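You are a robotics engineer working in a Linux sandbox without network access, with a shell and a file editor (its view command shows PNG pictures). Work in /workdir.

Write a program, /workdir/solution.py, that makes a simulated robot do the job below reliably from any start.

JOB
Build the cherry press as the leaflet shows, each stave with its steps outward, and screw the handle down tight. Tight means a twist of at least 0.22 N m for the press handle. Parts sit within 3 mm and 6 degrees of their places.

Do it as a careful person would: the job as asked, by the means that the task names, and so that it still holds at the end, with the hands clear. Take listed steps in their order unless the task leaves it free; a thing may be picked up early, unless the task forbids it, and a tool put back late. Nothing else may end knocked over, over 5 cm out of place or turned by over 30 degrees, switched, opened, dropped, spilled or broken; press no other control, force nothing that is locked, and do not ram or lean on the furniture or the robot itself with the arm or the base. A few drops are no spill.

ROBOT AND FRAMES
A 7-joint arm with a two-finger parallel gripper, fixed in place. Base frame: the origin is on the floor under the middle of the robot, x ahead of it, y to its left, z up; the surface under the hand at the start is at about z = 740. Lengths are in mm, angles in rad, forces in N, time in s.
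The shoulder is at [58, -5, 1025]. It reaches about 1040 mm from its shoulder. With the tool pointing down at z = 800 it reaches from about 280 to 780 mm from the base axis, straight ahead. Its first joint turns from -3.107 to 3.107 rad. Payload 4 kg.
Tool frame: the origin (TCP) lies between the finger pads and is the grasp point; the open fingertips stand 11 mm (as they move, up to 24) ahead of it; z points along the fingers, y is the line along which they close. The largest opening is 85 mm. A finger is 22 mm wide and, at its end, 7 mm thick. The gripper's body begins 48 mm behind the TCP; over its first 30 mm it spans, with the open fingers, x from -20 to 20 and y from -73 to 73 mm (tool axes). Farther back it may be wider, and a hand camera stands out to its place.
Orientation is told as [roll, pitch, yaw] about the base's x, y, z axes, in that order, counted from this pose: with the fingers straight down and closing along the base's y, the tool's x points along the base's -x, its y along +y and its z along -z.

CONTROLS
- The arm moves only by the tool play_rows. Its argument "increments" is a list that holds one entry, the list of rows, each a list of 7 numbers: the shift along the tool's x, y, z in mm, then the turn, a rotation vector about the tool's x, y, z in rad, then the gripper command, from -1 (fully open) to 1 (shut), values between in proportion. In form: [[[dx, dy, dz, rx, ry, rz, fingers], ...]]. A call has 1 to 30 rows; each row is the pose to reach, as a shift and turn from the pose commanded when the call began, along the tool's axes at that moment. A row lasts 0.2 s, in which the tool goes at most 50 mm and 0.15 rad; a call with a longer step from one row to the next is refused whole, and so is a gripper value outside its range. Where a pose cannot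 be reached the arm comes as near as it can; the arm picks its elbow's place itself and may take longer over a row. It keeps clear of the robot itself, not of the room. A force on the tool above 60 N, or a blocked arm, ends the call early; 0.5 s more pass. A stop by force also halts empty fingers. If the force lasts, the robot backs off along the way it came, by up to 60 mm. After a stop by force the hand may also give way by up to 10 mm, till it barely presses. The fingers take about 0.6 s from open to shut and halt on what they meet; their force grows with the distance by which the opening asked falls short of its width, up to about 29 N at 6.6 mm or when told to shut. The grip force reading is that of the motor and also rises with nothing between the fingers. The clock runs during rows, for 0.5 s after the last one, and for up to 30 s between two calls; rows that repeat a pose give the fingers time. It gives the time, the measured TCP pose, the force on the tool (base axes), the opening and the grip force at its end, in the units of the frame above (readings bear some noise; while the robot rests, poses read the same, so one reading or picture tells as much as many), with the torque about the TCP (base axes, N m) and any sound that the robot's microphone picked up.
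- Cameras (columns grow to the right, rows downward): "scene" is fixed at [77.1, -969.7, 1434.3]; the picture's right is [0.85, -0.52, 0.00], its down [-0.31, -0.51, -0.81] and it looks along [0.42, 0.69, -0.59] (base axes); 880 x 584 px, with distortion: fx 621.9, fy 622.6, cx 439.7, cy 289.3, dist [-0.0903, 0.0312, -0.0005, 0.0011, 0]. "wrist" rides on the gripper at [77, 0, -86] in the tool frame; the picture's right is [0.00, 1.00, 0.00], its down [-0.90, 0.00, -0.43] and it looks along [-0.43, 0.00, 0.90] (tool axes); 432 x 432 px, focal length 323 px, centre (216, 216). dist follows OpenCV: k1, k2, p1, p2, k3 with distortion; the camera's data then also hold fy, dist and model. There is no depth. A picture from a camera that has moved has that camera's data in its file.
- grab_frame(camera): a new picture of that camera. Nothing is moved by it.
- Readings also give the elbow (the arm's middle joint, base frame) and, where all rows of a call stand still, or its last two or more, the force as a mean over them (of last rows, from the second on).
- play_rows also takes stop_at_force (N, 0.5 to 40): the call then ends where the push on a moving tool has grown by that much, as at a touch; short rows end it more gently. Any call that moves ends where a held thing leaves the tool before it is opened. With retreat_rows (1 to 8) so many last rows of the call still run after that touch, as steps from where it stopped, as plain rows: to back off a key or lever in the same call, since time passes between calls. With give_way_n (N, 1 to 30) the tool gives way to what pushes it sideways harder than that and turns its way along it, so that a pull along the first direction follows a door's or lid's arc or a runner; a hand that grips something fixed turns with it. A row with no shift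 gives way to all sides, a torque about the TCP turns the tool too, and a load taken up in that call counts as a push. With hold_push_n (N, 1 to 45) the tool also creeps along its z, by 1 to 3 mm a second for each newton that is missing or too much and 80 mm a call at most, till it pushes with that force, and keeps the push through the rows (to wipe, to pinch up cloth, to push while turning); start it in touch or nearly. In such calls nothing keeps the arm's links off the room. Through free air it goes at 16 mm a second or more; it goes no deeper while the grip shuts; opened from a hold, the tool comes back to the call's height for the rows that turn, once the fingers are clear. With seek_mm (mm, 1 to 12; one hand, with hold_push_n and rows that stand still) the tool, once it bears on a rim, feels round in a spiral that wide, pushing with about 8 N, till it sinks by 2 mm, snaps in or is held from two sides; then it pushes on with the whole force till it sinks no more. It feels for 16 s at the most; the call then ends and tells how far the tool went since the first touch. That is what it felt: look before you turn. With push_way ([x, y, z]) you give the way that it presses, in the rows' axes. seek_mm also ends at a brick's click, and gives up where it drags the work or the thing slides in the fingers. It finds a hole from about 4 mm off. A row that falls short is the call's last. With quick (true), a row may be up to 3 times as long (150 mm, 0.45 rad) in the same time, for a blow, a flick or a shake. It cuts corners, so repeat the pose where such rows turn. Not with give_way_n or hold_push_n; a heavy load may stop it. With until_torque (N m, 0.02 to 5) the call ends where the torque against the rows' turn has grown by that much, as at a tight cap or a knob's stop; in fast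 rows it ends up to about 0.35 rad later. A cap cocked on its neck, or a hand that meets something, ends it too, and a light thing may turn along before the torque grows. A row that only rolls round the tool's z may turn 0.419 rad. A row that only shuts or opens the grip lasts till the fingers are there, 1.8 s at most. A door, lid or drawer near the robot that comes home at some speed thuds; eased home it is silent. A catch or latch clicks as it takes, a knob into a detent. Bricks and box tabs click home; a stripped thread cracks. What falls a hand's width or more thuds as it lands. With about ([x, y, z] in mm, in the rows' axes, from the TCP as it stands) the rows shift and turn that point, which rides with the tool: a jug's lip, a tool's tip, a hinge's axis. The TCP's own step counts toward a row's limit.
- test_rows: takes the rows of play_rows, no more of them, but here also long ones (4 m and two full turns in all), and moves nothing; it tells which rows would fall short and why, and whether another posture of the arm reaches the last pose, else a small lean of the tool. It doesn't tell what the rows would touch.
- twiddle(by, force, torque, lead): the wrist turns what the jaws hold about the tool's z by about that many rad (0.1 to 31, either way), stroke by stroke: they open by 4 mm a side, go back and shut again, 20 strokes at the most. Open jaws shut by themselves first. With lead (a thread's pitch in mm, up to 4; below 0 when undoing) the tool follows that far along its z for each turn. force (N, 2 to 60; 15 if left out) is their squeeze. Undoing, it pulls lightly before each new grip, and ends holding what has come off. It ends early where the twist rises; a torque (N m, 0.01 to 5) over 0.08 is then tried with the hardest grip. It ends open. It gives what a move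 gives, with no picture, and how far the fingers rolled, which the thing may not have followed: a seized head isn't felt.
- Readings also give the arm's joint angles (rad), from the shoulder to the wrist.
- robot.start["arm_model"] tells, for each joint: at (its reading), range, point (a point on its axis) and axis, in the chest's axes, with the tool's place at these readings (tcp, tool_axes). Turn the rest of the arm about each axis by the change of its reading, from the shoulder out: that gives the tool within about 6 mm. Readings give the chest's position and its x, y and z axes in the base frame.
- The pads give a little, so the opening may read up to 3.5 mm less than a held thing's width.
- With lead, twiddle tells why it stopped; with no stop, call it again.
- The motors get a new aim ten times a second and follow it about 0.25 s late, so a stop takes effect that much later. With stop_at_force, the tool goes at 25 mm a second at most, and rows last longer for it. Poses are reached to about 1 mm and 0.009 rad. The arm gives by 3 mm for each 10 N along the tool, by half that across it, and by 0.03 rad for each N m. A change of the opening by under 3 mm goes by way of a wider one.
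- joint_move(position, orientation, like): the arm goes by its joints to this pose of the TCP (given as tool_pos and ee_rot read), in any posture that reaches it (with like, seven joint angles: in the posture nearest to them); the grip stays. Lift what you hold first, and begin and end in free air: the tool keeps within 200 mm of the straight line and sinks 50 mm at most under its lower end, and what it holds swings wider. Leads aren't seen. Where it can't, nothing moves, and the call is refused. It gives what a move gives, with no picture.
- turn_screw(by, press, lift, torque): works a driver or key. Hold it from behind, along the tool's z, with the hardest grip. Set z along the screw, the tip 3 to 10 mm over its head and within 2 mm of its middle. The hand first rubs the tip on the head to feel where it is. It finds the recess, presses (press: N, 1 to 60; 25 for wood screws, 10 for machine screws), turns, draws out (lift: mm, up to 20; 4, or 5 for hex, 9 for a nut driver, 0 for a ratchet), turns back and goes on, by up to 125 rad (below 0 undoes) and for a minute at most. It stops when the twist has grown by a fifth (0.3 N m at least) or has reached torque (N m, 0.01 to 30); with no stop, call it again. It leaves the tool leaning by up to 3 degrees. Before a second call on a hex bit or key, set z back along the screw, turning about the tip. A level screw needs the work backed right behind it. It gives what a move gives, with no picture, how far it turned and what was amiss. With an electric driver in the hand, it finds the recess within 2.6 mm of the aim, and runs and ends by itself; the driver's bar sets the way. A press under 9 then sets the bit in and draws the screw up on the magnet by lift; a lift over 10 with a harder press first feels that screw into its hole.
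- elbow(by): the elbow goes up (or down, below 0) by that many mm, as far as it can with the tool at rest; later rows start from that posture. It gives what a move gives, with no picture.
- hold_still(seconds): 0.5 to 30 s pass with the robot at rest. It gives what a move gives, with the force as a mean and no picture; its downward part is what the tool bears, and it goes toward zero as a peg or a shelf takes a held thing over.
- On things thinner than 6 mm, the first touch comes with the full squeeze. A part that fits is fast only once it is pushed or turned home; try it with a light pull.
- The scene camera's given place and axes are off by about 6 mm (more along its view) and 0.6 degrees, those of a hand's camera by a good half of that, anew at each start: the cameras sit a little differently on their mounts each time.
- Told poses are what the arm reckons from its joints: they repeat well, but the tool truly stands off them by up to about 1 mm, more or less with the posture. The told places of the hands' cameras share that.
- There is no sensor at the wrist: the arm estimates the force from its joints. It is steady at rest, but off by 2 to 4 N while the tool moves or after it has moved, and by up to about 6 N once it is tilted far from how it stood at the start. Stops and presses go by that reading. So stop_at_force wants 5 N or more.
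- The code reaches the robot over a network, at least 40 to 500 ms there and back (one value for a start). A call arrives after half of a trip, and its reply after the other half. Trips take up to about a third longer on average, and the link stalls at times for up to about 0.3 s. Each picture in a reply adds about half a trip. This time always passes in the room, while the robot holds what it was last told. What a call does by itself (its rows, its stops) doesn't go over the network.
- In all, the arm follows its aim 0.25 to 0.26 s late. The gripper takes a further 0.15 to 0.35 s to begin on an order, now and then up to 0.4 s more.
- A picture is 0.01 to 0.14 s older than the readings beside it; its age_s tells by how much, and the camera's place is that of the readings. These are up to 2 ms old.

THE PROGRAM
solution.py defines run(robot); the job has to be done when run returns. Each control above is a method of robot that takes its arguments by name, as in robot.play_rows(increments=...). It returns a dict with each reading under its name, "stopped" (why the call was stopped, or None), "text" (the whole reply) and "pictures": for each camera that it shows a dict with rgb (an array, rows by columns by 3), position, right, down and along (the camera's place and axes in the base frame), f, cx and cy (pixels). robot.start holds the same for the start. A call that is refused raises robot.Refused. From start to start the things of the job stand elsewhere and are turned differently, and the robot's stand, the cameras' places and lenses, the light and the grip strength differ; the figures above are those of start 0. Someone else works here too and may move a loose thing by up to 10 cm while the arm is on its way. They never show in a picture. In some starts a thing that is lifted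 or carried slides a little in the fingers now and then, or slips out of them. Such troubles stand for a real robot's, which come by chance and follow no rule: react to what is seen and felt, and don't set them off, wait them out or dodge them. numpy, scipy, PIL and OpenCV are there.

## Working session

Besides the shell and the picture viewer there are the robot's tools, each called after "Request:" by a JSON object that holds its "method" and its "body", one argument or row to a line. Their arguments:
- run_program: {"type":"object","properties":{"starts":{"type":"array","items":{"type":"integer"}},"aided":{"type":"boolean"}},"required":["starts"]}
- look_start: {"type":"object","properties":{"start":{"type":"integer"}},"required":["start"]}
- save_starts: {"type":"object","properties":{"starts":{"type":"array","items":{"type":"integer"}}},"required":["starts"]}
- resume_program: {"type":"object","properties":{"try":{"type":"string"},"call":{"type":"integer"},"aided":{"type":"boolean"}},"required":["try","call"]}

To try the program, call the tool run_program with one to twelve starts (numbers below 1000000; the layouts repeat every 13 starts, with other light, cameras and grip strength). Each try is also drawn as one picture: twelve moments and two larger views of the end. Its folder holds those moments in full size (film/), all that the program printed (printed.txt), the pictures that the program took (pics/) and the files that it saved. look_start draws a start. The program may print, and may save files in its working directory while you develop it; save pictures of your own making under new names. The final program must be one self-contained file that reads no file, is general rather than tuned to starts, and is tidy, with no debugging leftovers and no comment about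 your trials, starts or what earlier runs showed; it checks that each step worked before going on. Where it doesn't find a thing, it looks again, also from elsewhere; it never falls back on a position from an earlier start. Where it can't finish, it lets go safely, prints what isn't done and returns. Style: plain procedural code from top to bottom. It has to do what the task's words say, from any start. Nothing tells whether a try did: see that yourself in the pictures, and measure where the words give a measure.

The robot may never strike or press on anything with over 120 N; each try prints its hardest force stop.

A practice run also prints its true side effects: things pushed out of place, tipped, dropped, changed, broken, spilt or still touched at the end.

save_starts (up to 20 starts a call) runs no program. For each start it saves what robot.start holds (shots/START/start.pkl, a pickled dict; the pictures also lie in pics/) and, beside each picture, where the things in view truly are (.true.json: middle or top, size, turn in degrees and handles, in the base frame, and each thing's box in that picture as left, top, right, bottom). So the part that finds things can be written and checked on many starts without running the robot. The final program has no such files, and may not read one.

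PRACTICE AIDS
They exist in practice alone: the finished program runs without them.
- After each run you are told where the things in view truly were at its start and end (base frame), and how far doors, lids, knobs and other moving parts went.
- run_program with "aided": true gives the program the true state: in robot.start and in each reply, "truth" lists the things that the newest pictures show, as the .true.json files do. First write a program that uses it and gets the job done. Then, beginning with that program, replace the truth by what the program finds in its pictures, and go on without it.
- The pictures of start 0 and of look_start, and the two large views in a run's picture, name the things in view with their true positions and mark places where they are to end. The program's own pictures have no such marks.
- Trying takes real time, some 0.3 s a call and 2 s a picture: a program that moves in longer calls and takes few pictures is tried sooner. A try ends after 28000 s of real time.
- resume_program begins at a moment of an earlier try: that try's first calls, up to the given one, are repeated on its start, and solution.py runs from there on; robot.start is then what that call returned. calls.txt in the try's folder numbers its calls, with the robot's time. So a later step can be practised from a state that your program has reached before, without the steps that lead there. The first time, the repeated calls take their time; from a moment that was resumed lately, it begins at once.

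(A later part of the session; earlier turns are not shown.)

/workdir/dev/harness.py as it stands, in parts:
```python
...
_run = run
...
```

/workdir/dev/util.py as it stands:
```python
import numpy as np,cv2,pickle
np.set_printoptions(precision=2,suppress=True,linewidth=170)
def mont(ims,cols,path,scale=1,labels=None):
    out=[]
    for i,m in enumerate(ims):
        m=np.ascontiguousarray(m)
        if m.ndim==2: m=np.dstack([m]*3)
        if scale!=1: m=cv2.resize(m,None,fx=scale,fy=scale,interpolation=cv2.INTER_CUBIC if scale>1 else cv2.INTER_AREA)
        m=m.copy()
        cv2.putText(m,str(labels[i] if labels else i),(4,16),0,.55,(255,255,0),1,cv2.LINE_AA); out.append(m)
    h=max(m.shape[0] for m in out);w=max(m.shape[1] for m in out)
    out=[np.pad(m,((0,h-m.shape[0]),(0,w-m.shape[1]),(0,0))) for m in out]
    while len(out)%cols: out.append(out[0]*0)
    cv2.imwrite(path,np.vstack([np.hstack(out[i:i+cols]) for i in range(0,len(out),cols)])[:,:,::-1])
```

View /workdir/v/eighth2.png

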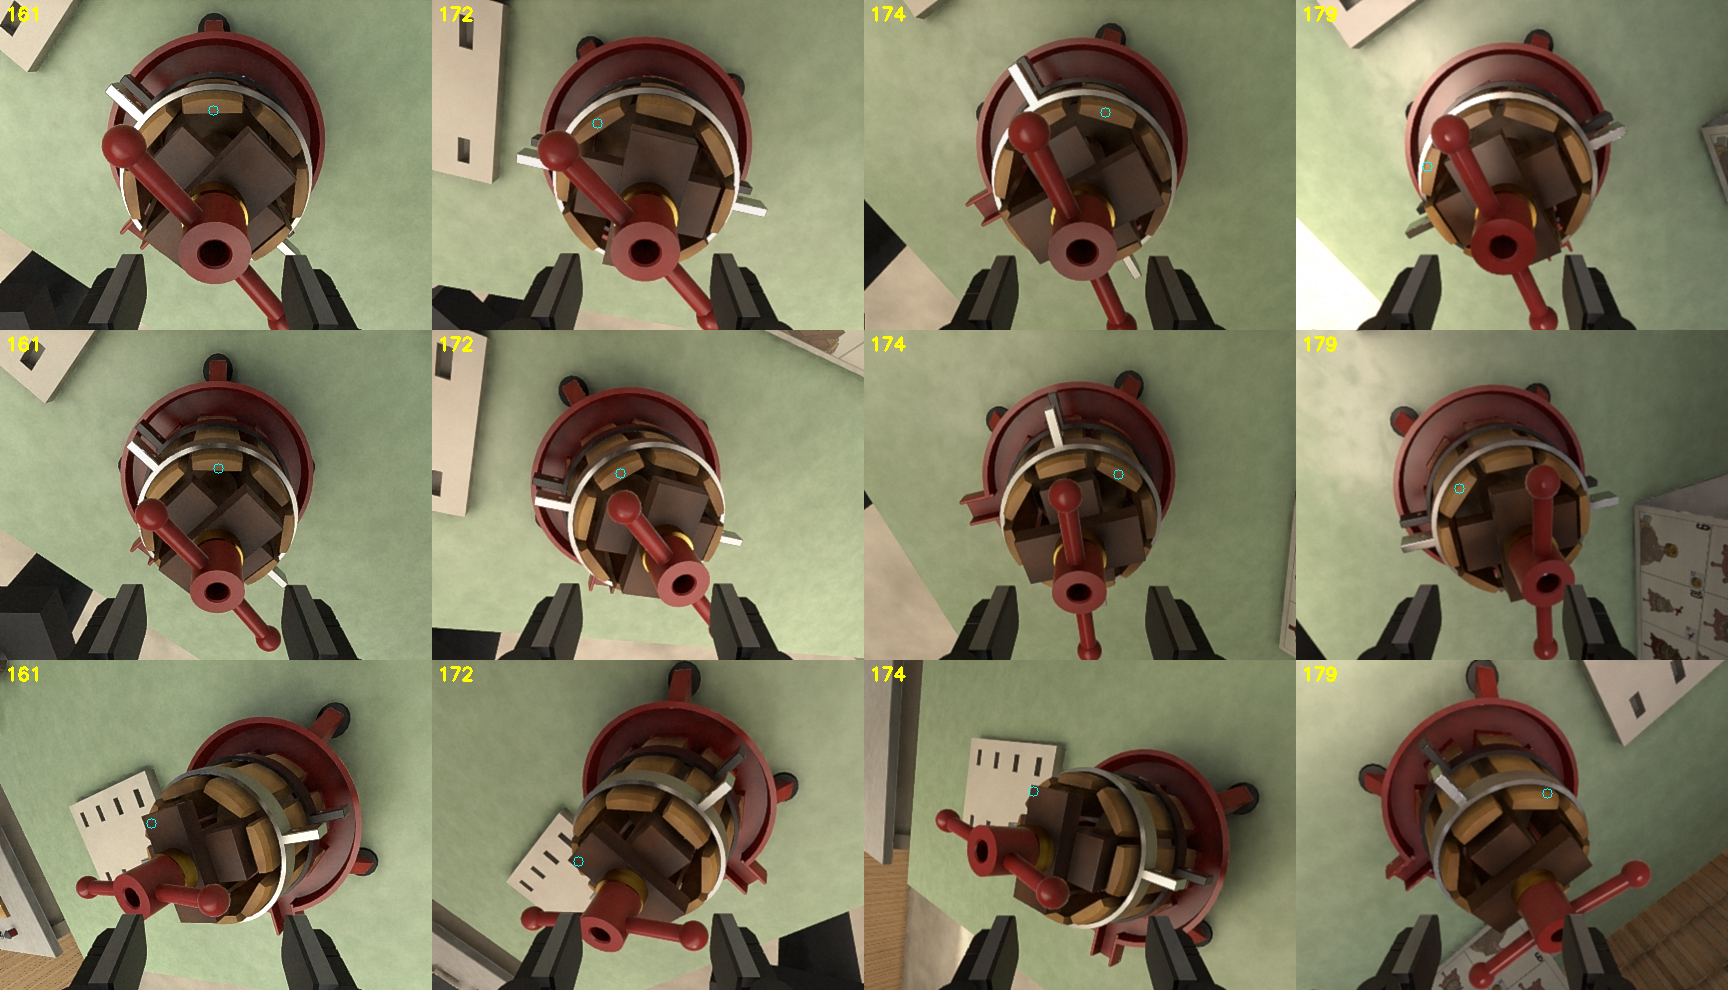

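View /workdir/runs/024_start179/film.png

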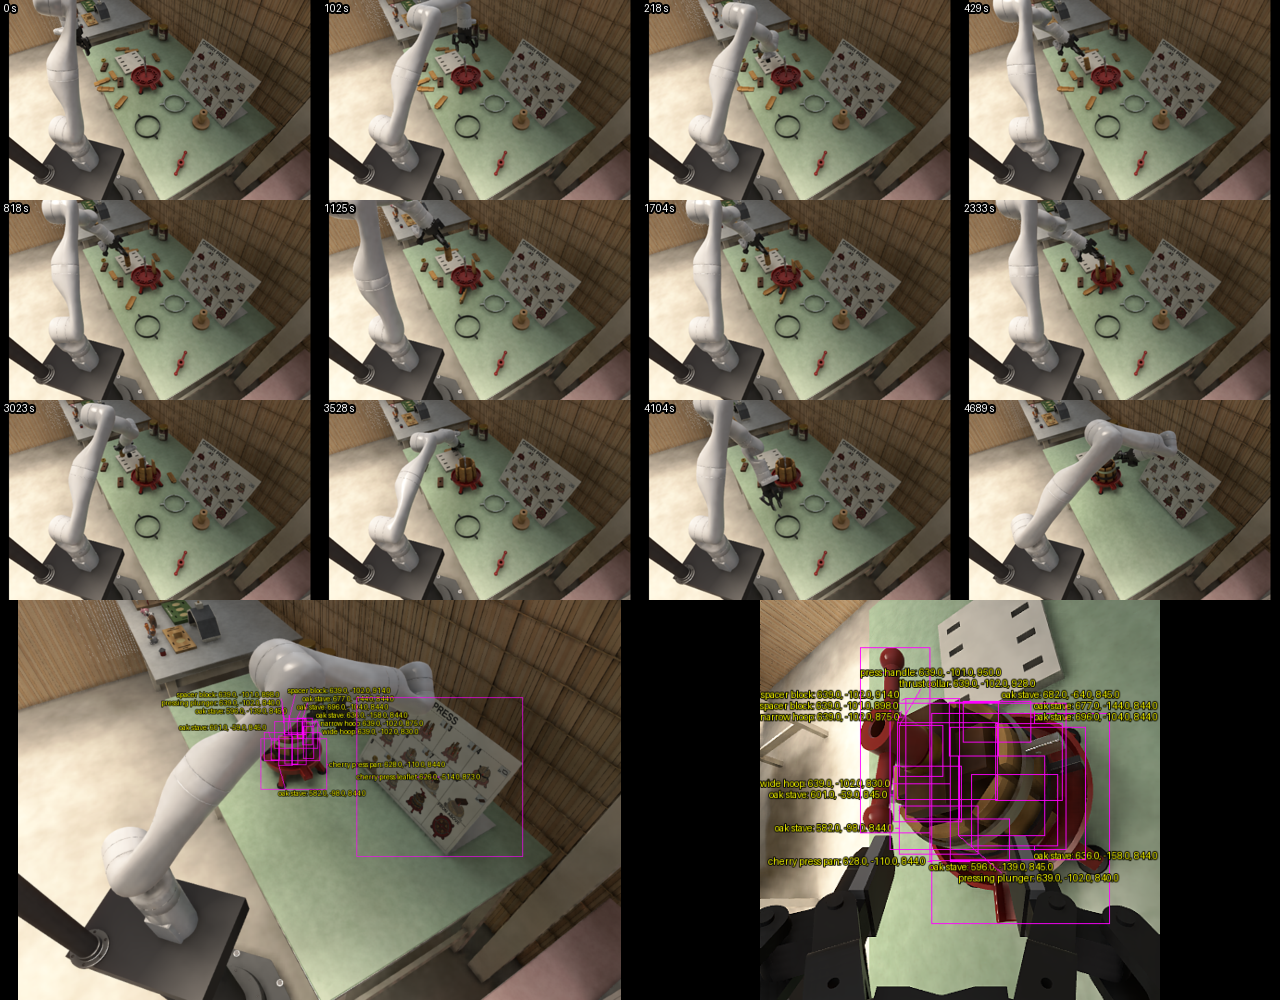

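```bash
cd /workdir && cat > /tmp/seq.py <<'E'
import json,glob,numpy as np,cv2,sys
d=sys.argv[1]
fs=sorted(glob.glob(f'{d}/pics/*_wrist.png'),key=lambda f:int(f.split('/')[-1].split('_')[0]))
calls=[l.split() for l in open(d+'/calls.txt') if 'grab_frame' in l]
print(len(fs),len(calls))
fs=fs[-len(calls):]
t0,t1=float(sys.argv[2]),float(sys.argv[3]);ims=[]
for f,c in zip(fs,calls):
    if t0<=float(c[1])<=t1:
        im=cv2.resize(cv2.imread(f),None,fx=.5,fy=.5,interpolation=cv2.INTER_AREA);cv2.putText(im,f"{f.split('/')[-1].split('_')[0]} c{c[0]} {float(c[1]):.0f}s",(3,14),0,.45,(0,0,255),1);ims.append(im)
n=8
while len(ims)%n: ims.append(ims[0]*0)
cv2.imwrite('v/seq.png',np.vstack([np.hstack(ims[k:k+n]) for k in range(0,len(ims),n)]));print(len(ims))
E
python3 /tmp/seq.py runs/024_start179 640 930
```

```text
737 738
64
```

View /workdir/v/seq.png

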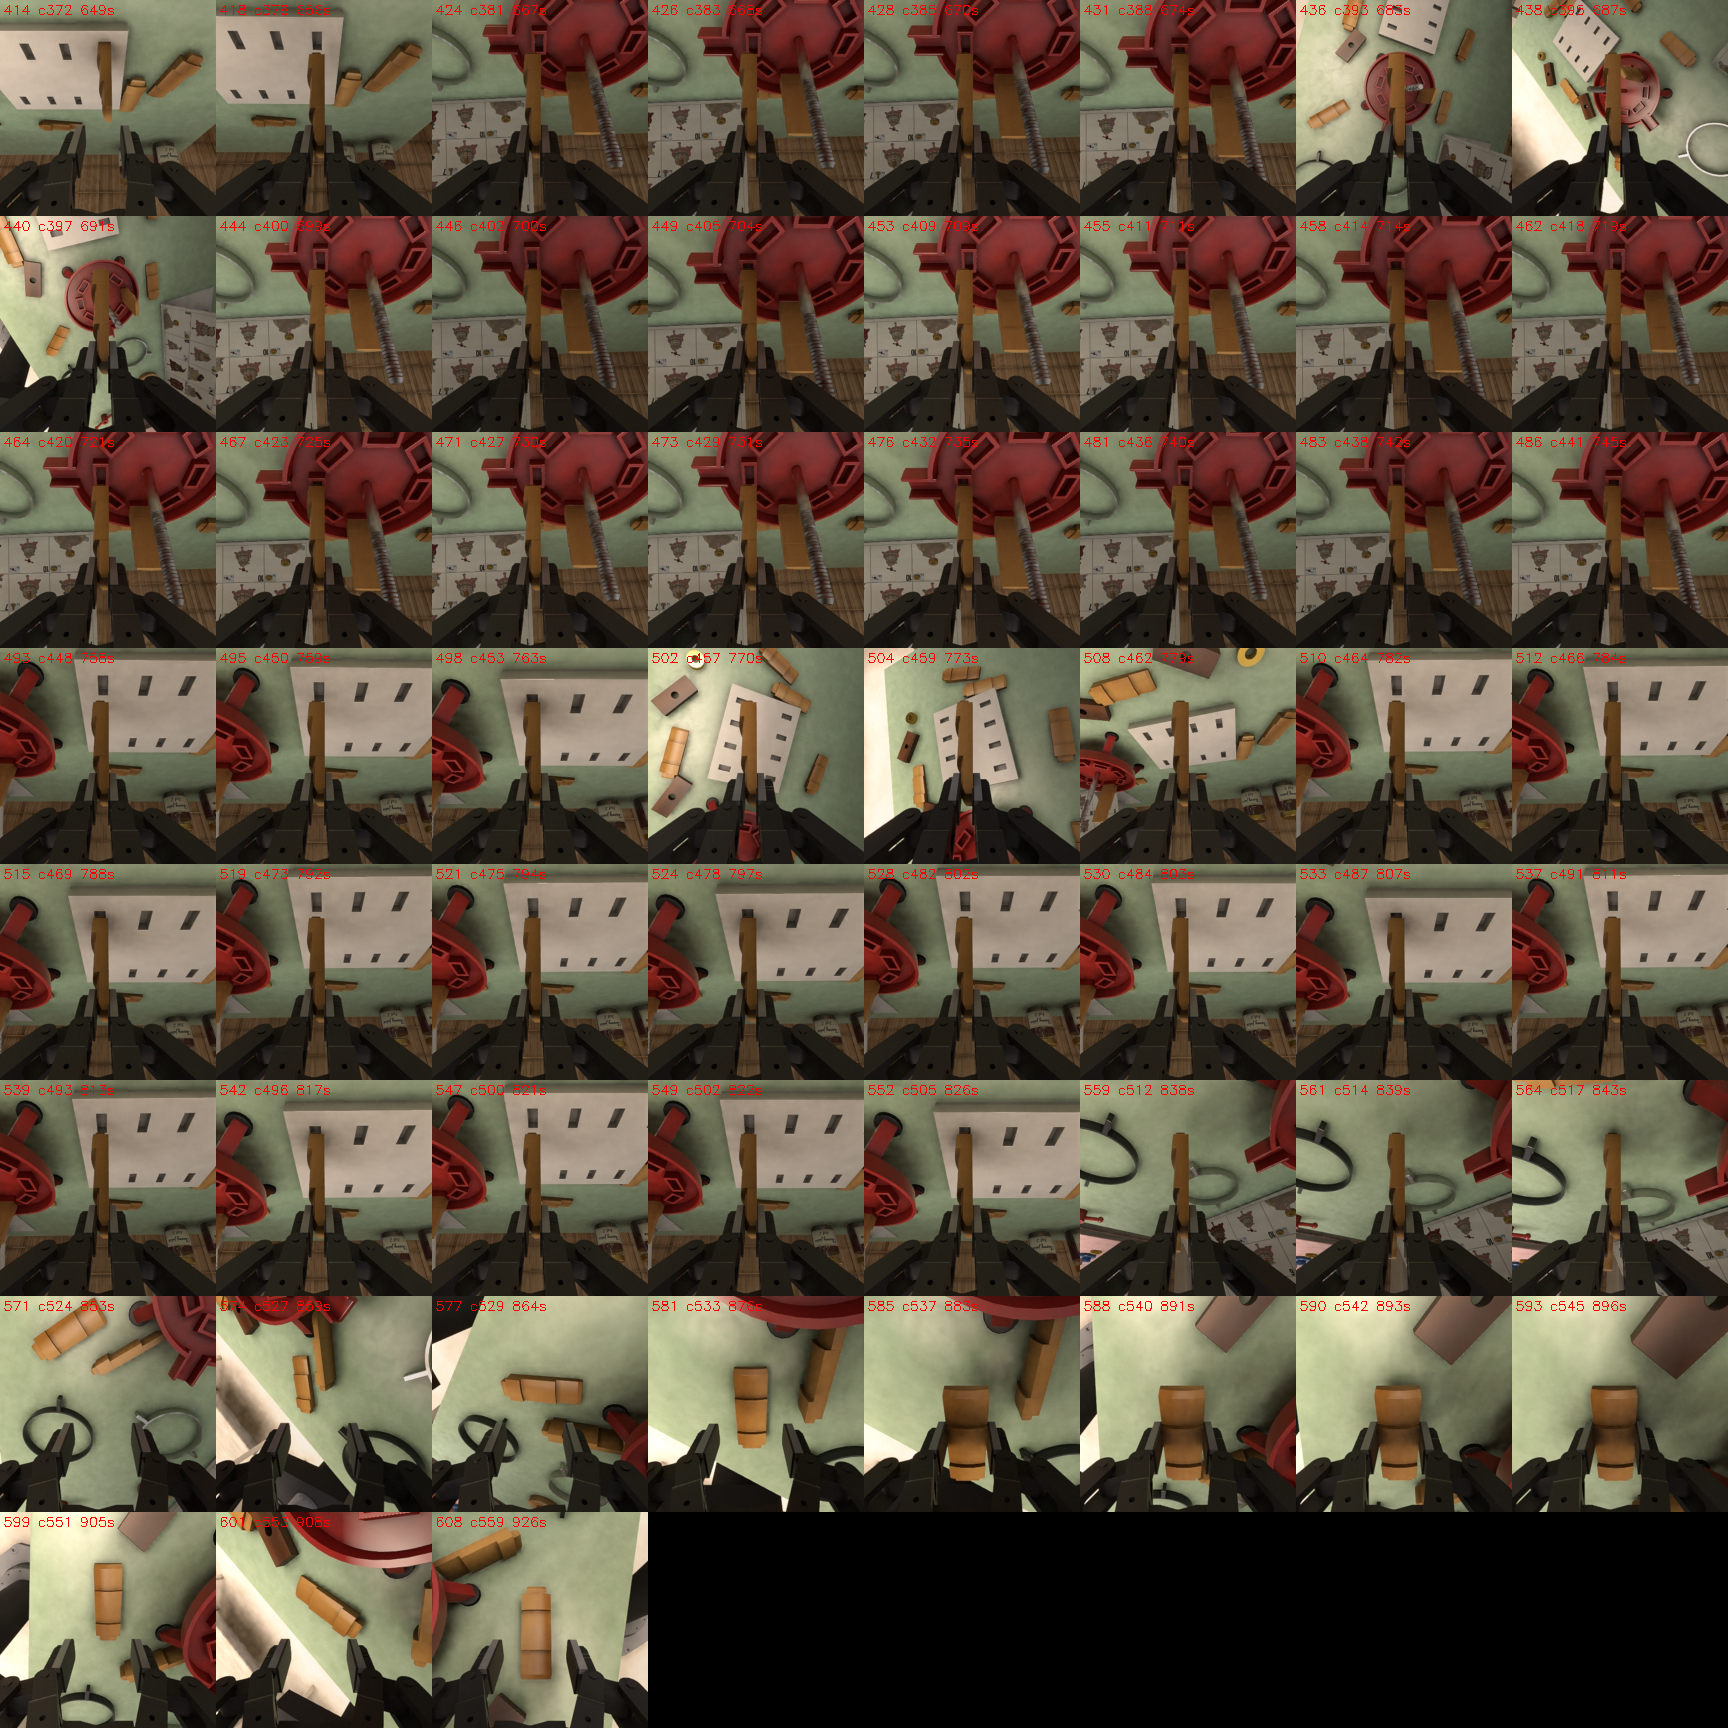

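```bash
cd /workdir && python3 - <<'E'
import cv2,numpy as np,json,glob
d='runs/024_start179/pics/'
ims=[]
for n in (414,418,424,431,458,498):
    im=cv2.imread(d+f'{n}_wrist.png')[30:330,146:286];im=np.clip(im*1.6,0,255).astype('u1');im=cv2.resize(im,None,fx=2.2,fy=2.2,interpolation=cv2.INTER_CUBIC);cv2.putText(im,str(n),(3,14),0,.5,(0,0,255),1);ims.append(im)
cv2.imwrite('v/a.png',np.hstack(ims))
fs=sorted(glob.glob(d+'*_wrist.json'),key=lambda f:int(f.split('/')[-1].split('_')[0]))
P=[(int(f.split('/')[-1].split('_')[0]),json.load(open(f))) for f in fs]
k=0
while k<len(P):
    j=k
    while j+1<len(P) and np.linalg.norm(np.subtract(P[j+1][1]['position'],P[k][1]['position'])[:2])<25 and np.dot(P[j+1][1]['along'],P[k][1]['along'])>.99: j+=1
    if j-k>=5: print(P[k][0],P[j][0],j-k+1,P[j][1]['position'],P[j][1]['along'])
    k=j+1
E
cat dev/t2.py dev/harness.py dev/lib.py dev/lg.sh dev/mk.py
```

```text
104 129 9 [685.1, 33.1, 815.5] [0.6973, 0.6791, -0.2298]
174 218 15 [591.4, -219.0, 941.3] [0.6282, 0.5586, -0.5417]
243 282 12 [630.4, 136.8, 930.1] [0.5961, -0.6036, -0.5295]
311 339 10 [584.3, -222.2, 977.4] [0.6168, 0.5394, -0.5732]
381 395 6 [689.7, 33.7, 831.9] [0.689, 0.6802, -0.2501]
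444 486 15 [523.9, -54.8, 942.0] [0.5565, -0.6321, -0.5393]
510 552 15 [634.5, 134.8, 897.7] [0.5933, -0.5991, -0.5377]
635 658 9 [691.6, 34.3, 816.3] [0.6904, 0.6846, -0.2339]
701 742 15 [526.0, -57.8, 949.1] [0.5265, -0.6071, -0.5951]
764 806 15 [638.3, 135.0, 903.9] [0.5659, -0.5799, -0.5861]
1045 1087 15 [523.6, -53.9, 939.7] [0.5587, -0.6407, -0.5267]
1110 1146 11 [640.2, 140.3, 932.0] [0.5926, -0.5972, -0.5406]
1220 1248 10 [505.4, -148.9, 962.3] [0.6611, 0.5778, -0.4786]
1321 1344 9 [777.1, -43.4, 815.6] [0.6877, 0.6873, -0.234]
1387 1414 10 [514.2, -40.7, 968.8] [0.5657, -0.6471, -0.5111]
1513 1554 15 [602.8, 17.1, 922.8] [0.6069, -0.6899, -0.3946]
1766 1789 9 [740.2, 68.7, 817.4] [0.6769, 0.6943, -0.2443]
1919 1954 11 [725.5, 207.6, 945.2] [0.5483, -0.5461, -0.6333]
2332 2355 9 [711.7, 39.9, 816.4] [0.7031, 0.67, -0.2384]
2621 2723 15 [649.0, -28.1, 1083.9] [-0.0673, -0.42, -0.905]
def dev_main(robot):
    if not RESUME: return _run(robot)
    if S['held']: S['tight'] = screw_down(S['held'])
    build_press(); back_out(max(48, S["opening"])); print(steps_left(), S['tight'])

# ======== dev harness
import pickle, time, base64, zlib, traceback
np.set_printoptions(precision=1, suppress=True, linewidth=170)
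NAMES={'cherry press pan':'pan','oak stave':'stave','wide hoop':'wide hoop','narrow hoop':'narrow hoop','pressing plunger':'plunger','spacer block':'block','thrust collar':'collar','press handle':'handle'}
D = dict(n=0, truth=[], views=[], log=[], t0=time.time(), calls=[])
CAP = 3000
def _strip(o):
    return {k: v for k, v in o.items() if k != 'model'}
def _state():
    memo = {}
    def c(o):
        if isinstance(o, dict):
            if id(o) not in memo:
                memo[id(o)] = {}
                memo[id(o)].update({k: c(v) for k, v in o.items() if k not in ('model', 'robot')})
            return memo[id(o)]
        if isinstance(o, list): return [c(v) for v in o]
        return o
    return c(S)
def _restore(st):
    S.clear(); S.update(st)
    for it in S['things'] + ([S['held']] if S['held'] else []): it['model'] = model_of(it['kind'])
class Spy:
    def __init__(s, r): s.r = r; s.start = r.start; s.Refused = r.Refused
    def __getattr__(s, name):
        f = getattr(s.r, name)
        def g(**kw):
            if time.time() - D['t0'] > CAP: raise TimeoutError('dev cap')
            out = f(**kw); D['n'] += 1
            if out.get('truth'): D['truth'] = out['truth']['things'] if isinstance(out['truth'], dict) else out['truth']
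            D['calls'].append((D['n'], name, {k: v for k, v in kw.items()}, {k: v for k, v in out.items() if k != 'pictures'}))
            if name == 'grab_frame':
                p = out['pictures'][kw['camera']]
                D['views'].append(dict(n=D['n'], cam=kw['camera'], meta={k: v for k, v in p.items() if k != 'rgb'}, opening=S.get('opening'),
                    things=[_strip(t) for t in S.get('things', [])], held=S.get('held') and _strip(S['held']), hold=S.get('in hand'), mount=S.get('mount'), gain=S.get('hand gain'), truth=D['truth'], png=cv2.imencode('.png', p['rgb'])[1].tobytes()))
            elif out.get('stopped') or 'sound' in out.get('text', ''):
                report('  !', name, out.get('stopped'), out.get('sound') or out.get('sounds') or '')
            return out
        return g
def _vs(it):
    s = '%s e%.2f at%s' % (it['kind'], it.get('edges', 0), middle_of(it).round())
    c = [t for t in D['truth'] if NAMES.get(t['name']) == it['kind']]
    if c:
        t = min(c, key=lambda t: length(t['centre'] - middle_of(it))); s += ' d%s tilt %.0f/%d' % (middle_of(it) - t['centre'], tilt_of(it['pose']) / DEG, t['tilt'])
    return s
def _fmt(w):
    if isinstance(w, dict) and 'kind' in w: return _vs(w)
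    if isinstance(w, (float, np.floating)): return '%.3g' % w
    if isinstance(w, tuple): return '(' + ' '.join(map(_fmt, w)) + ')'
    return str(w)
def report(*words):
    with open('log.txt', 'a') as f: f.write('%d %s\n' % (D['n'], ' '.join(map(_fmt, words))))
def checkpoint():
    pickle.dump(_state(), open('state_%04d.pkl' % D['n'], 'wb')); report('== checkpoint', 'clock', S['reply']['clock'], 'real %.0f cpu %.0f' % (time.time() - D['t0'], time.process_time()))
_run = run
def run(robot):
    spy = Spy(robot)
    try:
        if RESUME:
            _restore(pickle.loads(zlib.decompress(base64.b64decode(RESUME[1])))); D['n'] = RESUME[0]; S['robot'] = spy
            note(spy.hold_still(seconds=0.5))
        dev_main(spy)
    except Exception:
        print(traceback.format_exc()[-60:]); report(traceback.format_exc())
    finally:
        checkpoint()
        pickle.dump(D['views'], open('views.pkl', 'wb')); pickle.dump(D['calls'], open('calls.pkl', 'wb'))
        print('calls', D['n'], 'real %.0f cpu %.0f' % (time.time() - D['t0'], time.process_time()))
import glob,time,json,os,sys
exec(open('/workdir/dev/util.py').read())
for _f in sorted(glob.glob('/workdir/src/*.py')): exec(compile(open(_f).read(),_f,'exec'))
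S['mount']=TOLD_MOUNT.copy()
exec(open('/workdir/dev/draw.py').read())
S['scene mount']=np.eye(4)
def load_run(d):
    global VIEWS
    VIEWS={v['n']:v for v in pickle.load(open(d+'/views.pkl','rb'))}
def load_state(p):
    S.clear();S.update(pickle.load(open(p,'rb')))
    for it in S['things']+([S['held']] if S['held'] else []): it['model']=model_of(it['kind'])
def get_view(n):
    r=VIEWS[n];p=dict(r['meta'],rgb=cv2.imdecode(np.frombuffer(r['png'],np.uint8),1))
    if r['gain'] is not None: S['hand gain']=r['gain']
    S['mount']=r['mount']
    v=make_view(p,r['opening'] if r['cam']=='wrist' else None)
    v['things']=[dict(t,model=model_of(t['kind'])) for t in r['things']];v['truth']=r['truth']
    v['held']=r['held'] and dict(r['held'],model=model_of(r['held']['kind']),pose=v['pose']@r['hold'])
    return v
#!/bin/bash
# lg.sh RUN from to
awk -v a=$2 -v b=$3 '$1>=a && $1<=b && $2!="=="' /workdir/runs/$1/log.txt | sed -E 's/; the commanded.*//; s/the force on the tool changed by as much as was asked/force/; s/ +/ /g' | cut -c1-${W:-150}
#!/usr/bin/env python3
# usage: mk.py TAIL [state.pkl]  -> solution.py with dev harness
import sys,glob,base64,zlib,re,ast
s=''.join(open(f).read() for f in sorted(glob.glob('/workdir/src/*.py')))+open('/workdir/dev/harness.py').read()+open(sys.argv[1]).read()
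if len(sys.argv)>2:
    s+='\nRESUME=(%d,%r)\n'%(int(re.findall(r'state_(\d+)',sys.argv[2])[0]),base64.b64encode(zlib.compress(open(sys.argv[2],'rb').read())).decode())
else: s+='\nRESUME=None\n'
ast.parse(s);open('/workdir/solution.py','w').write(s)
```

View /workdir/v/a.png

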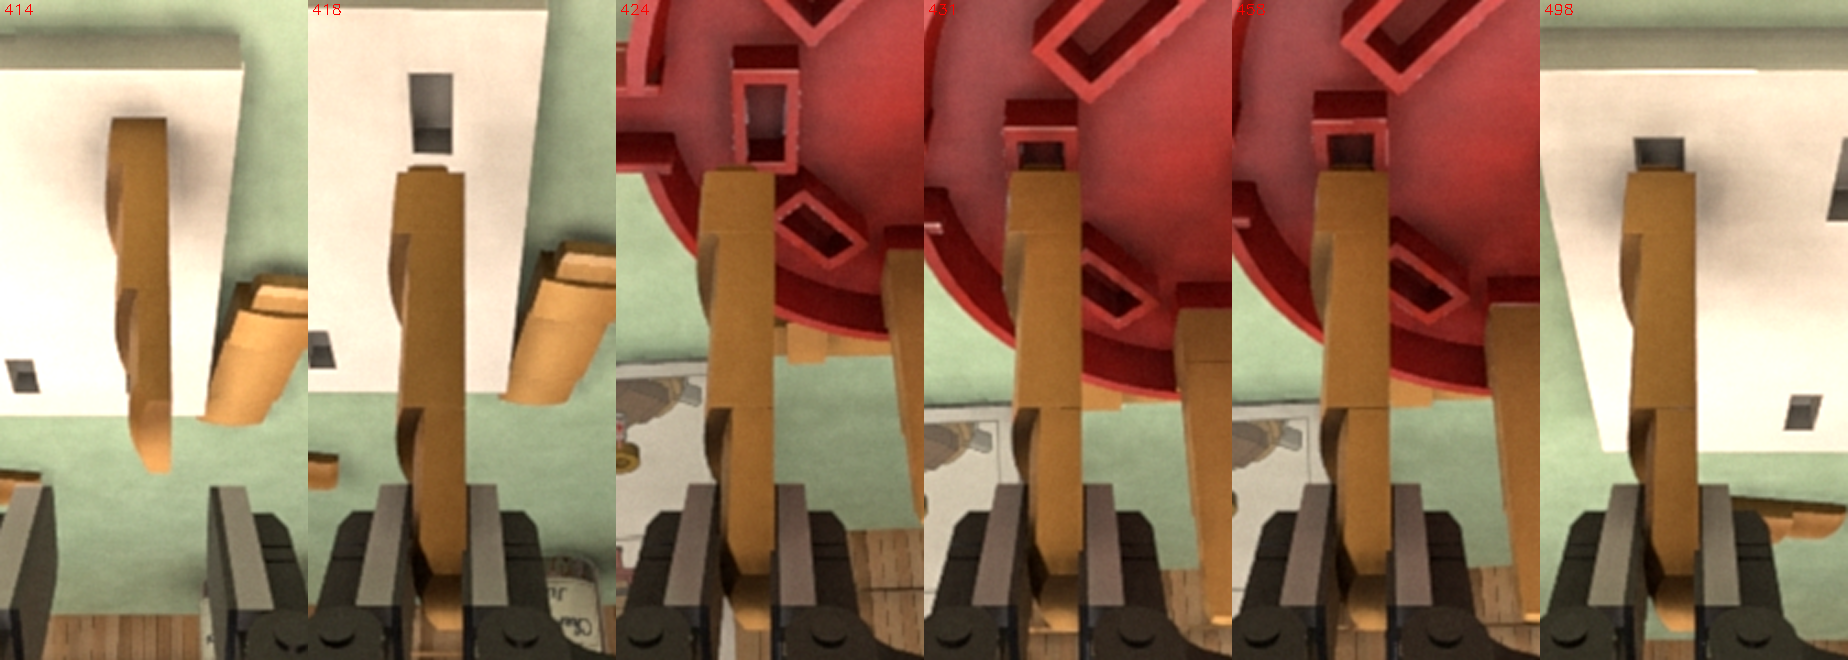

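```bash
cd /workdir && python3 - <<'E'
import cv2,numpy as np,json,glob
d='runs/024_start179/pics/'
fs=sorted(glob.glob(d+'*_wrist.json'),key=lambda f:int(f.split('/')[-1].split('_')[0]))
P=[(int(f.split('/')[-1].split('_')[0]),json.load(open(f))) for f in fs]
for a,b in((84,129),(150,218),(243,339),(414,552),(1210,1250)):
    print(a,' '.join('%.1f'%c['position'][2] for n,c in P if a<=n<=b))
E
sed -n 380,412p runs/024_start179/calls.txt | tr '\n' ';'; echo; grep -n "^def play" -A32 solution.py; grep -n "^def note" -A14 solution.py; grep -n "^def glide" -A8 solution.py; grep -n "^def paced" -A18 solution.py; grep -n "creep(" solution.py
```

```text
84 858.5 851.6 827.6 1104.0 1071.6 977.2 860.9 852.9 827.6 858.5 851.0 826.7 858.7 851.6 815.5
150 965.8 968.7 963.2 941.5 1197.2 1170.5 1121.2 966.6 963.3 940.4 966.9 962.0 940.5 967.9 963.4 941.0 966.3 962.2 940.0 967.7 962.6 941.3
243 926.1 936.0 929.1 906.7 935.4 927.9 906.4 936.0 928.6 895.6 928.9 930.1 963.8 962.8 968.6 964.1 942.1 1197.4 1170.5 1121.1 969.5 964.8 943.3 974.4 969.4 947.5 974.5 970.2 936.3 977.4
414 930.2 931.3 966.4 968.9 963.9 942.2 1196.2 1171.3 1168.0 968.1 963.5 941.6 967.8 963.6 941.6 968.2 963.6 941.4 967.4 963.4 941.2 969.3 964.2 942.0 926.5 919.5 897.3 1101.9 1075.3 974.6 927.2 920.1 898.1 926.4 919.6 896.9 927.1 919.8 896.6 928.1 920.2 897.7 926.6 919.4 897.7
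1210 1198.9 1167.0 1070.4 956.7 955.6 931.9 957.1 955.4 931.2 957.0 955.2 921.5 962.3
380 666.4 s play_rows;381 666.6 s grab_frame;382 668.1 s play_rows;383 668.4 s grab_frame;384 669.9 s play_rows;385 670.1 s grab_frame;386 671.8 s play_rows;387 673.6 s play_rows;388 673.9 s grab_frame;389 675.9 s play_rows;390 677.4 s play_rows;391 680.1 s joint_move;392 682.7 s joint_move;393 683.0 s grab_frame;394 687.0 s joint_move;395 687.3 s grab_frame;396 690.9 s joint_move;397 691.1 s grab_frame;398 695.1 s joint_move;399 698.5 s joint_move;400 698.7 s grab_frame;401 700.2 s play_rows;402 700.4 s grab_frame;403 702.1 s play_rows;404 704.0 s play_rows;405 704.2 s grab_frame;406 706.2 s play_rows;407 707.6 s play_rows;408 708.7 s play_rows;409 708.9 s grab_frame;410 710.6 s play_rows;411 710.8 s grab_frame;412 712.5 s play_rows;
609:def play(poses, **options):
610-    """Takes the tool through poses, one to a row. Tells whether it got to the end unhindered."""
611-    for first in range(0, len(poses), 30):
612-        steps = [inverse(S["aim"]) @ T for T in poses[first:first + 30]]
613-        rows = [[*map(float, D[:3, 3]), *map(float, rotation_vector(D)), S["fingers"]] for D in steps]
614-        reply = note(S["robot"].play_rows(increments=[rows], **options))
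615-        S["aim"] = poses[first + len(rows) - 1]
616-        gap, angle = difference(S["tool"], S["aim"])
617-        if reply["stopped"] or gap > 3 + 0.6 * length(reply["force"]) or angle > 0.03 + 0.05 * length(reply["moment"]):
618-            S["aim"] = S["tool"]
619-            return False
620-    return True
621-
622-
623-def paced(poses, speed=1.0):
624-    """Rows along a fine chain of poses, starting and ending gently."""
625-    effort = [max(gap / 43, angle / 0.118, 1e-6) for gap, angle in map(difference, poses, poses[1:])]
626-    done = np.r_[0, np.cumsum(effort)] / speed
627-    for count in itertools.count(1):
628-        steps = np.minimum(1, 0.35 * np.minimum(np.arange(count) + 1, count - np.arange(count)))
629-        if steps.sum() >= done[-1]:
630-            break
631-    rows = []
632-    for place in np.interp(np.cumsum(steps) / steps.sum() * done[-1], done, np.arange(len(poses))):
633-        k = min(int(place), len(poses) - 2)
634-        D = inverse(poses[k]) @ poses[k + 1]
635-        rows.append(poses[k] @ shift(*D[:3, 3] * (place - k)) @ turn(*rotation_vector(D) * (place - k)))
636-    return rows
637-
638-
639-def glide(T, speed=1.0, **options):
640-    """A straight move of the tool."""
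641-    return play(paced([S["aim"], T], speed), **options)
602:def note(reply):
603-    T = shift(*reply["tool_pos"])
604-    T[:3, :3] = Rotation.from_euler("xyz", reply["ee_rot"]).as_matrix()
605-    S.update(reply=reply, tool=T @ DOWN, opening=reply["grip_width"])
606-    return reply
607-
608-
609-def play(poses, **options):
610-    """Takes the tool through poses, one to a row. Tells whether it got to the end unhindered."""
611-    for first in range(0, len(poses), 30):
612-        steps = [inverse(S["aim"]) @ T for T in poses[first:first + 30]]
613-        rows = [[*map(float, D[:3, 3]), *map(float, rotation_vector(D)), S["fingers"]] for D in steps]
614-        reply = note(S["robot"].play_rows(increments=[rows], **options))
615-        S["aim"] = poses[first + len(rows) - 1]
616-        gap, angle = difference(S["tool"], S["aim"])
639:def glide(T, speed=1.0, **options):
640-    """A straight move of the tool."""
641-    return play(paced([S["aim"], T], speed), **options)
642-
643-
644-def aim_fingers(opening):
645-    S["fingers"] = float(np.clip(1 - opening / 42.5, -1, 1))
646-
647-
623:def paced(poses, speed=1.0):
624-    """Rows along a fine chain of poses, starting and ending gently."""
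625-    effort = [max(gap / 43, angle / 0.118, 1e-6) for gap, angle in map(difference, poses, poses[1:])]
626-    done = np.r_[0, np.cumsum(effort)] / speed
627-    for count in itertools.count(1):
628-        steps = np.minimum(1, 0.35 * np.minimum(np.arange(count) + 1, count - np.arange(count)))
629-        if steps.sum() >= done[-1]:
630-            break
631-    rows = []
632-    for place in np.interp(np.cumsum(steps) / steps.sum() * done[-1], done, np.arange(len(poses))):
633-        k = min(int(place), len(poses) - 2)
634-        D = inverse(poses[k]) @ poses[k + 1]
635-        rows.append(poses[k] @ shift(*D[:3, 3] * (place - k)) @ turn(*rotation_vector(D) * (place - k)))
636-    return rows
637-
638-
639-def glide(T, speed=1.0, **options):
640-    """A straight move of the tool."""
641-    return play(paced([S["aim"], T], speed), **options)
1927:        if creep([(shift(*8 * unit(push["entry"])) @ T, 5), (T, 3)], 8):
1928:            if creep([(shift(*(push["far"] + 5) * push["way"]) @ T, 5)], 10):
1940:def creep(corners, force):
2028:    if creep([(shift(*8 * unit(way)) @ T, 5), (T, 3)], 8):
2103:        creep(corners + [(shift(z=height) @ T, 2.5)], 9)
2195:        if creep([(shift(z=26) @ T, 5), (T, 5)], 10):
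2224:        creep([(shift(z=TABLE - S["tool"][2, 3]) @ S["aim"], 5)], 8)
```

```bash
cd /workdir && cp -r src /tmp/src_024
cat > dev/t5.py <<'E'
CAP = 420
def dev_main(robot):
    return _run(robot)
E
python3 dev/mk.py dev/t5.py; cat src/30_fitting.py; grep -n "mount" src/[4-9]*.py
```

```text
# ---------------------------------------------------------------- fitting models to pictures

TOLD_MOUNT = frame((0, 1, 0), (-0.9026, 0, -0.4305), (-0.4305, 0, 0.9026), (77, 0, -86.1))
OPPONENT = np.array([[0.33, 0.33, 0.33], [1, -1, 0], [0.3, 0.3, -0.6]], np.float32)


def make_view(picture, opening=None):
    """A picture, its colours balanced on the table top. With an opening, it is the hand camera's."""
    rgb = picture["rgb"].astype(np.float32)
    few = rgb[::4, ::4].reshape(-1, 3)
    r, g, b = few.T
    green = few[(g * g > 1.22 * r * b) & (g > 0.92 * r) & (b > 0.58 * g) & (g > 60)]
    key = "scene gain" if opening is None else "hand gain"
    if len(green) > 400:
        S[key] = np.array(GREEN, np.float32) / np.median(green, axis=0)
    rgb *= S.get(key, 1)
    camera = frame(picture["right"], picture["down"], picture["along"], picture["position"])
    camera[:3, :3] = Rotation.from_matrix(camera[:3, :3]).as_matrix()
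    return dict(rgb=rgb, tones=cv2.GaussianBlur(rgb @ OPPONENT.T, (0, 0), 0.6), opening=opening,
                pose=camera if opening is None else camera @ inverse(TOLD_MOUNT), dist=picture.get("dist"),
                focal=np.array([picture["f"], picture.get("fy", picture["f"])]),
                centre=np.array([picture["cx"], picture["cy"]]) - 0.5)


def camera_of(view):
    return view["pose"] @ S["scene mount" if view["opening"] is None else "mount"]


def project(view, points):
    """Pixels of points, and whether they are in the picture."""
    local = apply(inverse(camera_of(view)), points)
    xy = local[..., :2] / np.maximum(local[..., 2:], 1.0)
    square = np.sum(xy ** 2, -1, keepdims=True)
    if view["dist"] is not None:
        k1, k2, p1, p2, k3 = view["dist"]
        radial = 1 + square * (k1 + square * (k2 + square * k3))
        xy = xy * (radial + 2 * (xy @ [p2, p1])[..., None]) + square * [p2, p1]
    pixels = xy * view["focal"] + view["centre"]
    size = np.array(view["rgb"].shape[1::-1])
    return pixels, (local[..., 2] > 20) & (square[..., 0] < 2) & np.all((pixels > 2) & (pixels < size - 3), -1)


def rays_through(view, pixels):
    """The hand camera's place, and its rays through some pixels."""
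    camera = camera_of(view)
    return camera[:3, 3], np.c_[(pixels - view["centre"]) / view["focal"], np.ones(len(pixels))] @ camera[:3, :3].T


def sample(image, pixels):
    """An image's values at a two-dimensional array of pixels."""
    return cv2.remap(image, np.clip(pixels, -9, 2000).astype(np.float32), None, cv2.INTER_LINEAR,
                     borderMode=cv2.BORDER_REPLICATE)


def fingers_in(view):
    """The fingers in a view, and what they carried past."""
    if view["opening"] is None or view.get("of fingers"):
        return []
    return [dict(kind="hand", pose=view["pose"], model=finger_model(round(view["opening"])))] + view.get("carried", [])


def trace(items, origin, rays):
    """What rays meet first: how far along, which of the things (-1 for none), and the colour to be expected."""
    reach, owner = np.full(len(rays), np.inf), np.full(len(rays), -1)
    colour = np.tile(np.array(GREEN) * 0.85, (len(rays), 1))
    ways = unit(rays)
    for k, item in enumerate(items):
        toward = middle_of(item) - origin
        near = np.flatnonzero(toward @ toward - (ways @ toward) ** 2 < item["model"]["radius"] ** 2)
        if len(near):
            at, normal, paint = cast(item, origin, rays[near])
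            closer = at < reach[near]
            near = near[closer]
            reach[near], owner[near] = at[closer], k
            colour[near] = paint[closer] * np.clip(0.45 + 0.55 * normal[closer, 2:], 0.25, 1)
    return reach, owner, colour


def visible_edges(item, view, others):
    """The edge points of a thing that should show in a view, with the change of tone across each."""
    model, T, camera = item["model"], item["pose"], camera_of(view)
    eye = camera[:3, 3]
    sight = apply(inverse(T), eye) - model["marks"]
    left, right = np.sum(sight * model["left"], 1) > 0, np.sum(sight * model["right"], 1) > 0
    sharp = np.sum(model["left"] * model["right"], 1) < 0.92
    points = apply(T, model["marks"])
    index = np.flatnonzero(((left != right) | (sharp & left)) & project(view, points)[1])
    if len(index) < 4:
        return None
    rays = points[index] - eye
    depth = rays @ camera[:3, 2]
    aside = unit(np.cross(rays, model["along"][index] @ T[:3, :3].T)) * (depth / view["focal"][0])[:, None]
    items = [item] + [other for other in others if other is not item] + fingers_in(view)
    reach, owner, colour = (np.split(a, 3) for a in trace(items, eye, np.vstack([rays, rays + aside, rays - aside])))
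    change = (colour[1] - colour[2]) @ OPPONENT.T
    keep = (reach[0] > 1 - 0.8 / depth) & (length(change) > 9) & ((owner[1] == 0) | (owner[2] == 0))
    for k in (1, 2):
        keep &= (owner[k] == 0) | (reach[k] > 1 - 1.5 / depth)
    if keep.sum() < 4:
        return None
    return dict(index=index[keep], change=change[keep], outward=(1.0 * (owner[2] == 0) - (owner[1] == 0))[keep])


def match_edges(item, view, edges, span):
    """Looks across each edge point, so many pixels far, for the like edge in the picture."""
    model, T = item["model"], item["pose"]
    points = apply(T, model["marks"][edges["index"]])
    pixels = project(view, points)[0]
    along = project(view, points + model["along"][edges["index"]] @ T[:3, :3].T)[0] - pixels
    tangent = unit(along)
    normal = np.c_[-tangent[:, 1], tangent[:, 0]]
    step = 0.5 if span < 5 else 1.0
    offsets = np.arange(-np.ceil(span / step) - 2, np.ceil(span / step) + 3) * step
    line = pixels[:, None] + offsets[:, None] * normal[:, None]
    tones = sum(sample(view["tones"], line + k * tangent[:, None]) for k in (-1.3, 0, 1.3)) / 3
    slope = (tones[:, 2:] - tones[:, :-2]) / (2 * step) * (140 / (tones[:, 1:-1, :1] + 40))
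    unlike = 1.0 if item["kind"] in SHINY else 0.6 if view.get("in shadow") else 0.15
    strength = np.maximum(np.einsum("nkc,nc->nk", slope, unit(edges["change"])), unlike * length(slope))
    before, here, after = strength[:, :-2], strength[:, 1:-1], strength[:, 2:]
    offsets = offsets[2:-2]
    merit = np.where((here >= before) & (here > after), here * np.exp(-0.7 * (offsets / span) ** 2), 0)
    best = np.arange(len(points)), merit.argmax(1)
    bend = np.minimum(before[best] + after[best] - 2 * here[best], -1e-6)
    miss = offsets[best[1]] + step * np.clip(0.5 * (before[best] - after[best]) / bend, -0.5, 0.5)
    wanted = np.clip(0.12 * length(edges["change"]), 3, 7)
    found = np.clip((here[best] - 1.2) / wanted, 0, 1) * (merit[best] > 0)
    weight = np.minimum(length(along), 6) / 4 * np.clip(length(edges["change"]) / 35, 0, 1)
    return dict(edges, points=points, pixels=pixels, normal=normal, miss=miss, found=found, weight=weight)


def edge_equations(item, view, match, span):
    """Weighted linear equations for a small move of the thing (base axes) and of the camera (its own axes).

    Blur and glare make an outline fatter or thinner all round, so that is left out of them.
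    """
    camera = camera_of(view)
    local = apply(inverse(camera), match["points"])
    pull = match["normal"] * view["focal"] / local[:, 2:]
    pull = np.c_[pull, -np.sum(pull * local[:, :2], 1) / local[:, 2]]
    world = pull @ camera[:3, :3].T
    rows = np.c_[world, np.cross(match["points"] - middle_of(item), world), -pull, -np.cross(local, pull),
                 match["miss"], match["outward"]]
    scale = max(0.5, span / 3)
    weight = match["weight"] * match["found"] / (1 + (match["miss"] / scale) ** 2) ** 2 / scale ** 2
    square = rows.T @ (rows * weight[:, None])
    square -= np.outer(square[-1], square[-1]) / (square[-1, -1] + 6)
    return square[:12, :12], square[:12, 12]


def table_equations(item):
    """Equations that keep a thing from sinking into the table."""
    points = apply(item["pose"], item["model"]["hull"])
    points = points[points[:, 2] < TABLE - 0.3]
    rows = np.c_[points * 0 + [0, 0, 1], np.cross(points - middle_of(item), [0, 0, 1])]
    weight = 30 / max(1, len(points))
    return weight * rows.T @ rows, weight * rows.T @ (TABLE - 0.3 - points[:, 2])


def leeway(shifts, turns, axes=None, pivot=(0, 0, 0)):
    """How firmly a pose is believed: from the likely errors along and about some axes (else the base's).

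    The turns are about a pivot, given from the thing's middle.
    """
    R = np.kron(np.eye(2), np.eye(3) if axes is None else axes[:3, :3])
    R[3:, :3] = np.cross(pivot, R[:3, :3].T).T
    return R @ np.diag(1 / np.r_[shifts, turns] ** 2) @ R.T


FLAT = leeway((30, 30, 0.05), (1e-4, 1e-4, 0.5))
FREE = leeway((15, 15, 8), (0.2, 0.2, 0.3))
FIXED = leeway((1e-3, 1e-3, 1e-3), (1e-5, 1e-5, 1e-5))
MOUNT_LEEWAY = leeway((4, 4, 4), (0.01, 0.01, 0.01))


def fit(items, views, spans, firmness=FLAT, others=(), mount=None):
    """Moves things, and the camera mount if one is named, until their edges lie on those in the views."""
    size = 6 * len(items) + 6
    prior = block_diag(*[item.get("firmness", firmness) for item in items], MOUNT_LEEWAY if mount else FIXED * 1e4)
    moved = np.zeros(size)
    scene = list(items) + [other for other in others if all(other is not item for item in items)]
    for span in spans:
        pairs = [(k, view, visible_edges(item, view, scene)) for k, item in enumerate(items) for view in views]
        for _ in range(3):
            A, b = prior.copy(), -prior @ moved
            for k, view, edges in pairs:
                if edges is not None:
                    square, side = edge_equations(items[k], view, match_edges(items[k], view, edges, span), span)
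                    own = np.r_[6 * k:6 * k + 6, size - 6:size]
                    A[np.ix_(own, own)] += square
                    b[own] += side
            for k, item in enumerate(items):
                square, side = table_equations(item)
                A[6 * k:6 * k + 6, 6 * k:6 * k + 6] += square
                b[6 * k:6 * k + 6] += side
            change = np.linalg.solve(A, b)
            moved += change
            for item, step in zip(items, change.reshape(-1, 6)):
                item["pose"] = shift(*step[:3]) @ about(middle_of(item), turn(*step[3:])) @ item["pose"]
            if mount:
                S[mount] = S[mount] @ shift(*change[-6:-3]) @ turn(*change[-3:])


def support(item, views, others=()):
    """How much of a thing's edges is found in the views just where it should be, and how much should show."""
    seen = due = 0.0
    for view in views:
        edges = visible_edges(item, view, others)
        if edges is not None:
            match = match_edges(item, view, edges, 2.5)
            seen += np.sum(match["weight"] * match["found"] * np.exp(-(match["miss"] / 1.5) ** 2))
            due += match["weight"].sum()
    return seen, due

src/50_paths.py:223:    to_tool = turn(x=-0.08) @ inverse(S["mount"])
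src/65_knowing.py:6:    S.update(robot=robot, mount=TOLD_MOUNT, fingers=-1.0, held=None, tight=False, things=[], clutter=np.zeros((0, 3)))
src/65_knowing.py:7:    S["scene mount"] = np.eye(4)
src/65_knowing.py:71:    """Finds the hand camera's true mount, and the way the pan is turned, from views with the hand turned every way.
src/65_knowing.py:81:    fit(sure, close + views, (5, 3), FLAT, S["things"], "mount")
src/65_knowing.py:85:    fit(sure + [tips], close + views + 20 * [common], (7, 3, 2, 2), FLAT, S["things"], "mount")
src/65_knowing.py:102:            fit(S["things"], views, (8, 6, 4, 3, 2), mount="mount")
src/65_knowing.py:112:        fit(S["things"], [scene], (12, 8, 5, 3), FIXED, mount="scene mount")
```

Request:
{"method": "run_program", "body": {
  "starts": [179],
  "aided": true
}}

```text
start 179: the program ran to its end; ended at 548 s after 281 calls; force stops 0; side effects: none; picture: runs/025_start179/film.png
truly, at the start (base frame, mm): cherry press pan middle [628.0, -110.0, 844.0], turned -49.0 degrees; oak stave middle [932.0, 115.0, 749.0], turned 36.0 degrees; oak stave middle [902.0, -88.0, 749.0], turned 125.0 degrees; oak stave middle [741.0, -224.0, 749.0], turned 133.0 degrees; oak stave middle [942.0, 197.0, 749.0], turned 25.0 degrees; oak stave middle [566.0, 181.0, 749.0], turned -139.0 degrees; oak stave middle [510.0, 130.0, 749.0], turned 15.0 degrees; oak stave middle [639.0, 136.0, 749.0], turned 135.0 degrees; oak stave middle [435.0, -8.0, 749.0], turned 81.0 degrees; wide hoop middle [316.0, -209.0, 748.0], turned 51.0 degrees; narrow hoop middle [503.0, -315.0, 748.0], turned -68.0 degrees; pressing plunger middle [412.0, -479.0, 790.0], turned 147.0 degrees; spacer block middle [589.0, 60.0, 748.0],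 turned 23.0 degrees; spacer block middle [703.0, 233.0, 748.0], turned 11.0 degrees; thrust collar middle [776.0, 277.0, 746.0], turned -145.0 degrees; press handle middle [158.0, -418.0, 756.0], turned -11.0 degrees
truly, at the end (base frame, mm): cherry press pan middle [628.0, -110.0, 844.0], turned -49.0 degrees; oak stave middle [933.0, 116.0, 749.0], turned 37.0 degrees; oak stave middle [902.0, -88.0, 749.0], turned 125.0 degrees; oak stave middle [741.0, -224.0, 749.0], turned 133.0 degrees; oak stave middle [942.0, 197.0, 749.0], turned 25.0 degrees; oak stave middle [677.0, -144.0, 845.0], turned -139.0 degrees; oak stave middle [510.0, 130.0, 749.0], turned 15.0 degrees; oak stave middle [783.0, 127.0, 800.0], turned 134.0 degrees; oak stave middle [435.0, -8.0, 749.0], turned 81.0 degrees; wide hoop middle [316.0, -209.0, 748.0], turned 51.0 degrees; narrow hoop middle [503.0, -315.0, 748.0], turned -68.0 degrees; pressing plunger middle [412.0, -479.0, 790.0], turned 147.0 degrees; spacer block middle [589.0, 60.0, 748.0], turned 23.0 degrees; spacer block middle [703.0, 233.0, 748.0], turned 11.0 degrees; thrust collar middle [776.0, 277.0, 746.0], turned -145.0 degrees; press handle middle [158.0, -418.0, 756.0], turned -11.0 degrees
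The stave slipped out of the fingers.
        ^^^^^^^^^^^^^^^^^^^^^^^^^^^^^
TimeoutError: dev cap

calls 281 real 422 cpu 76
```

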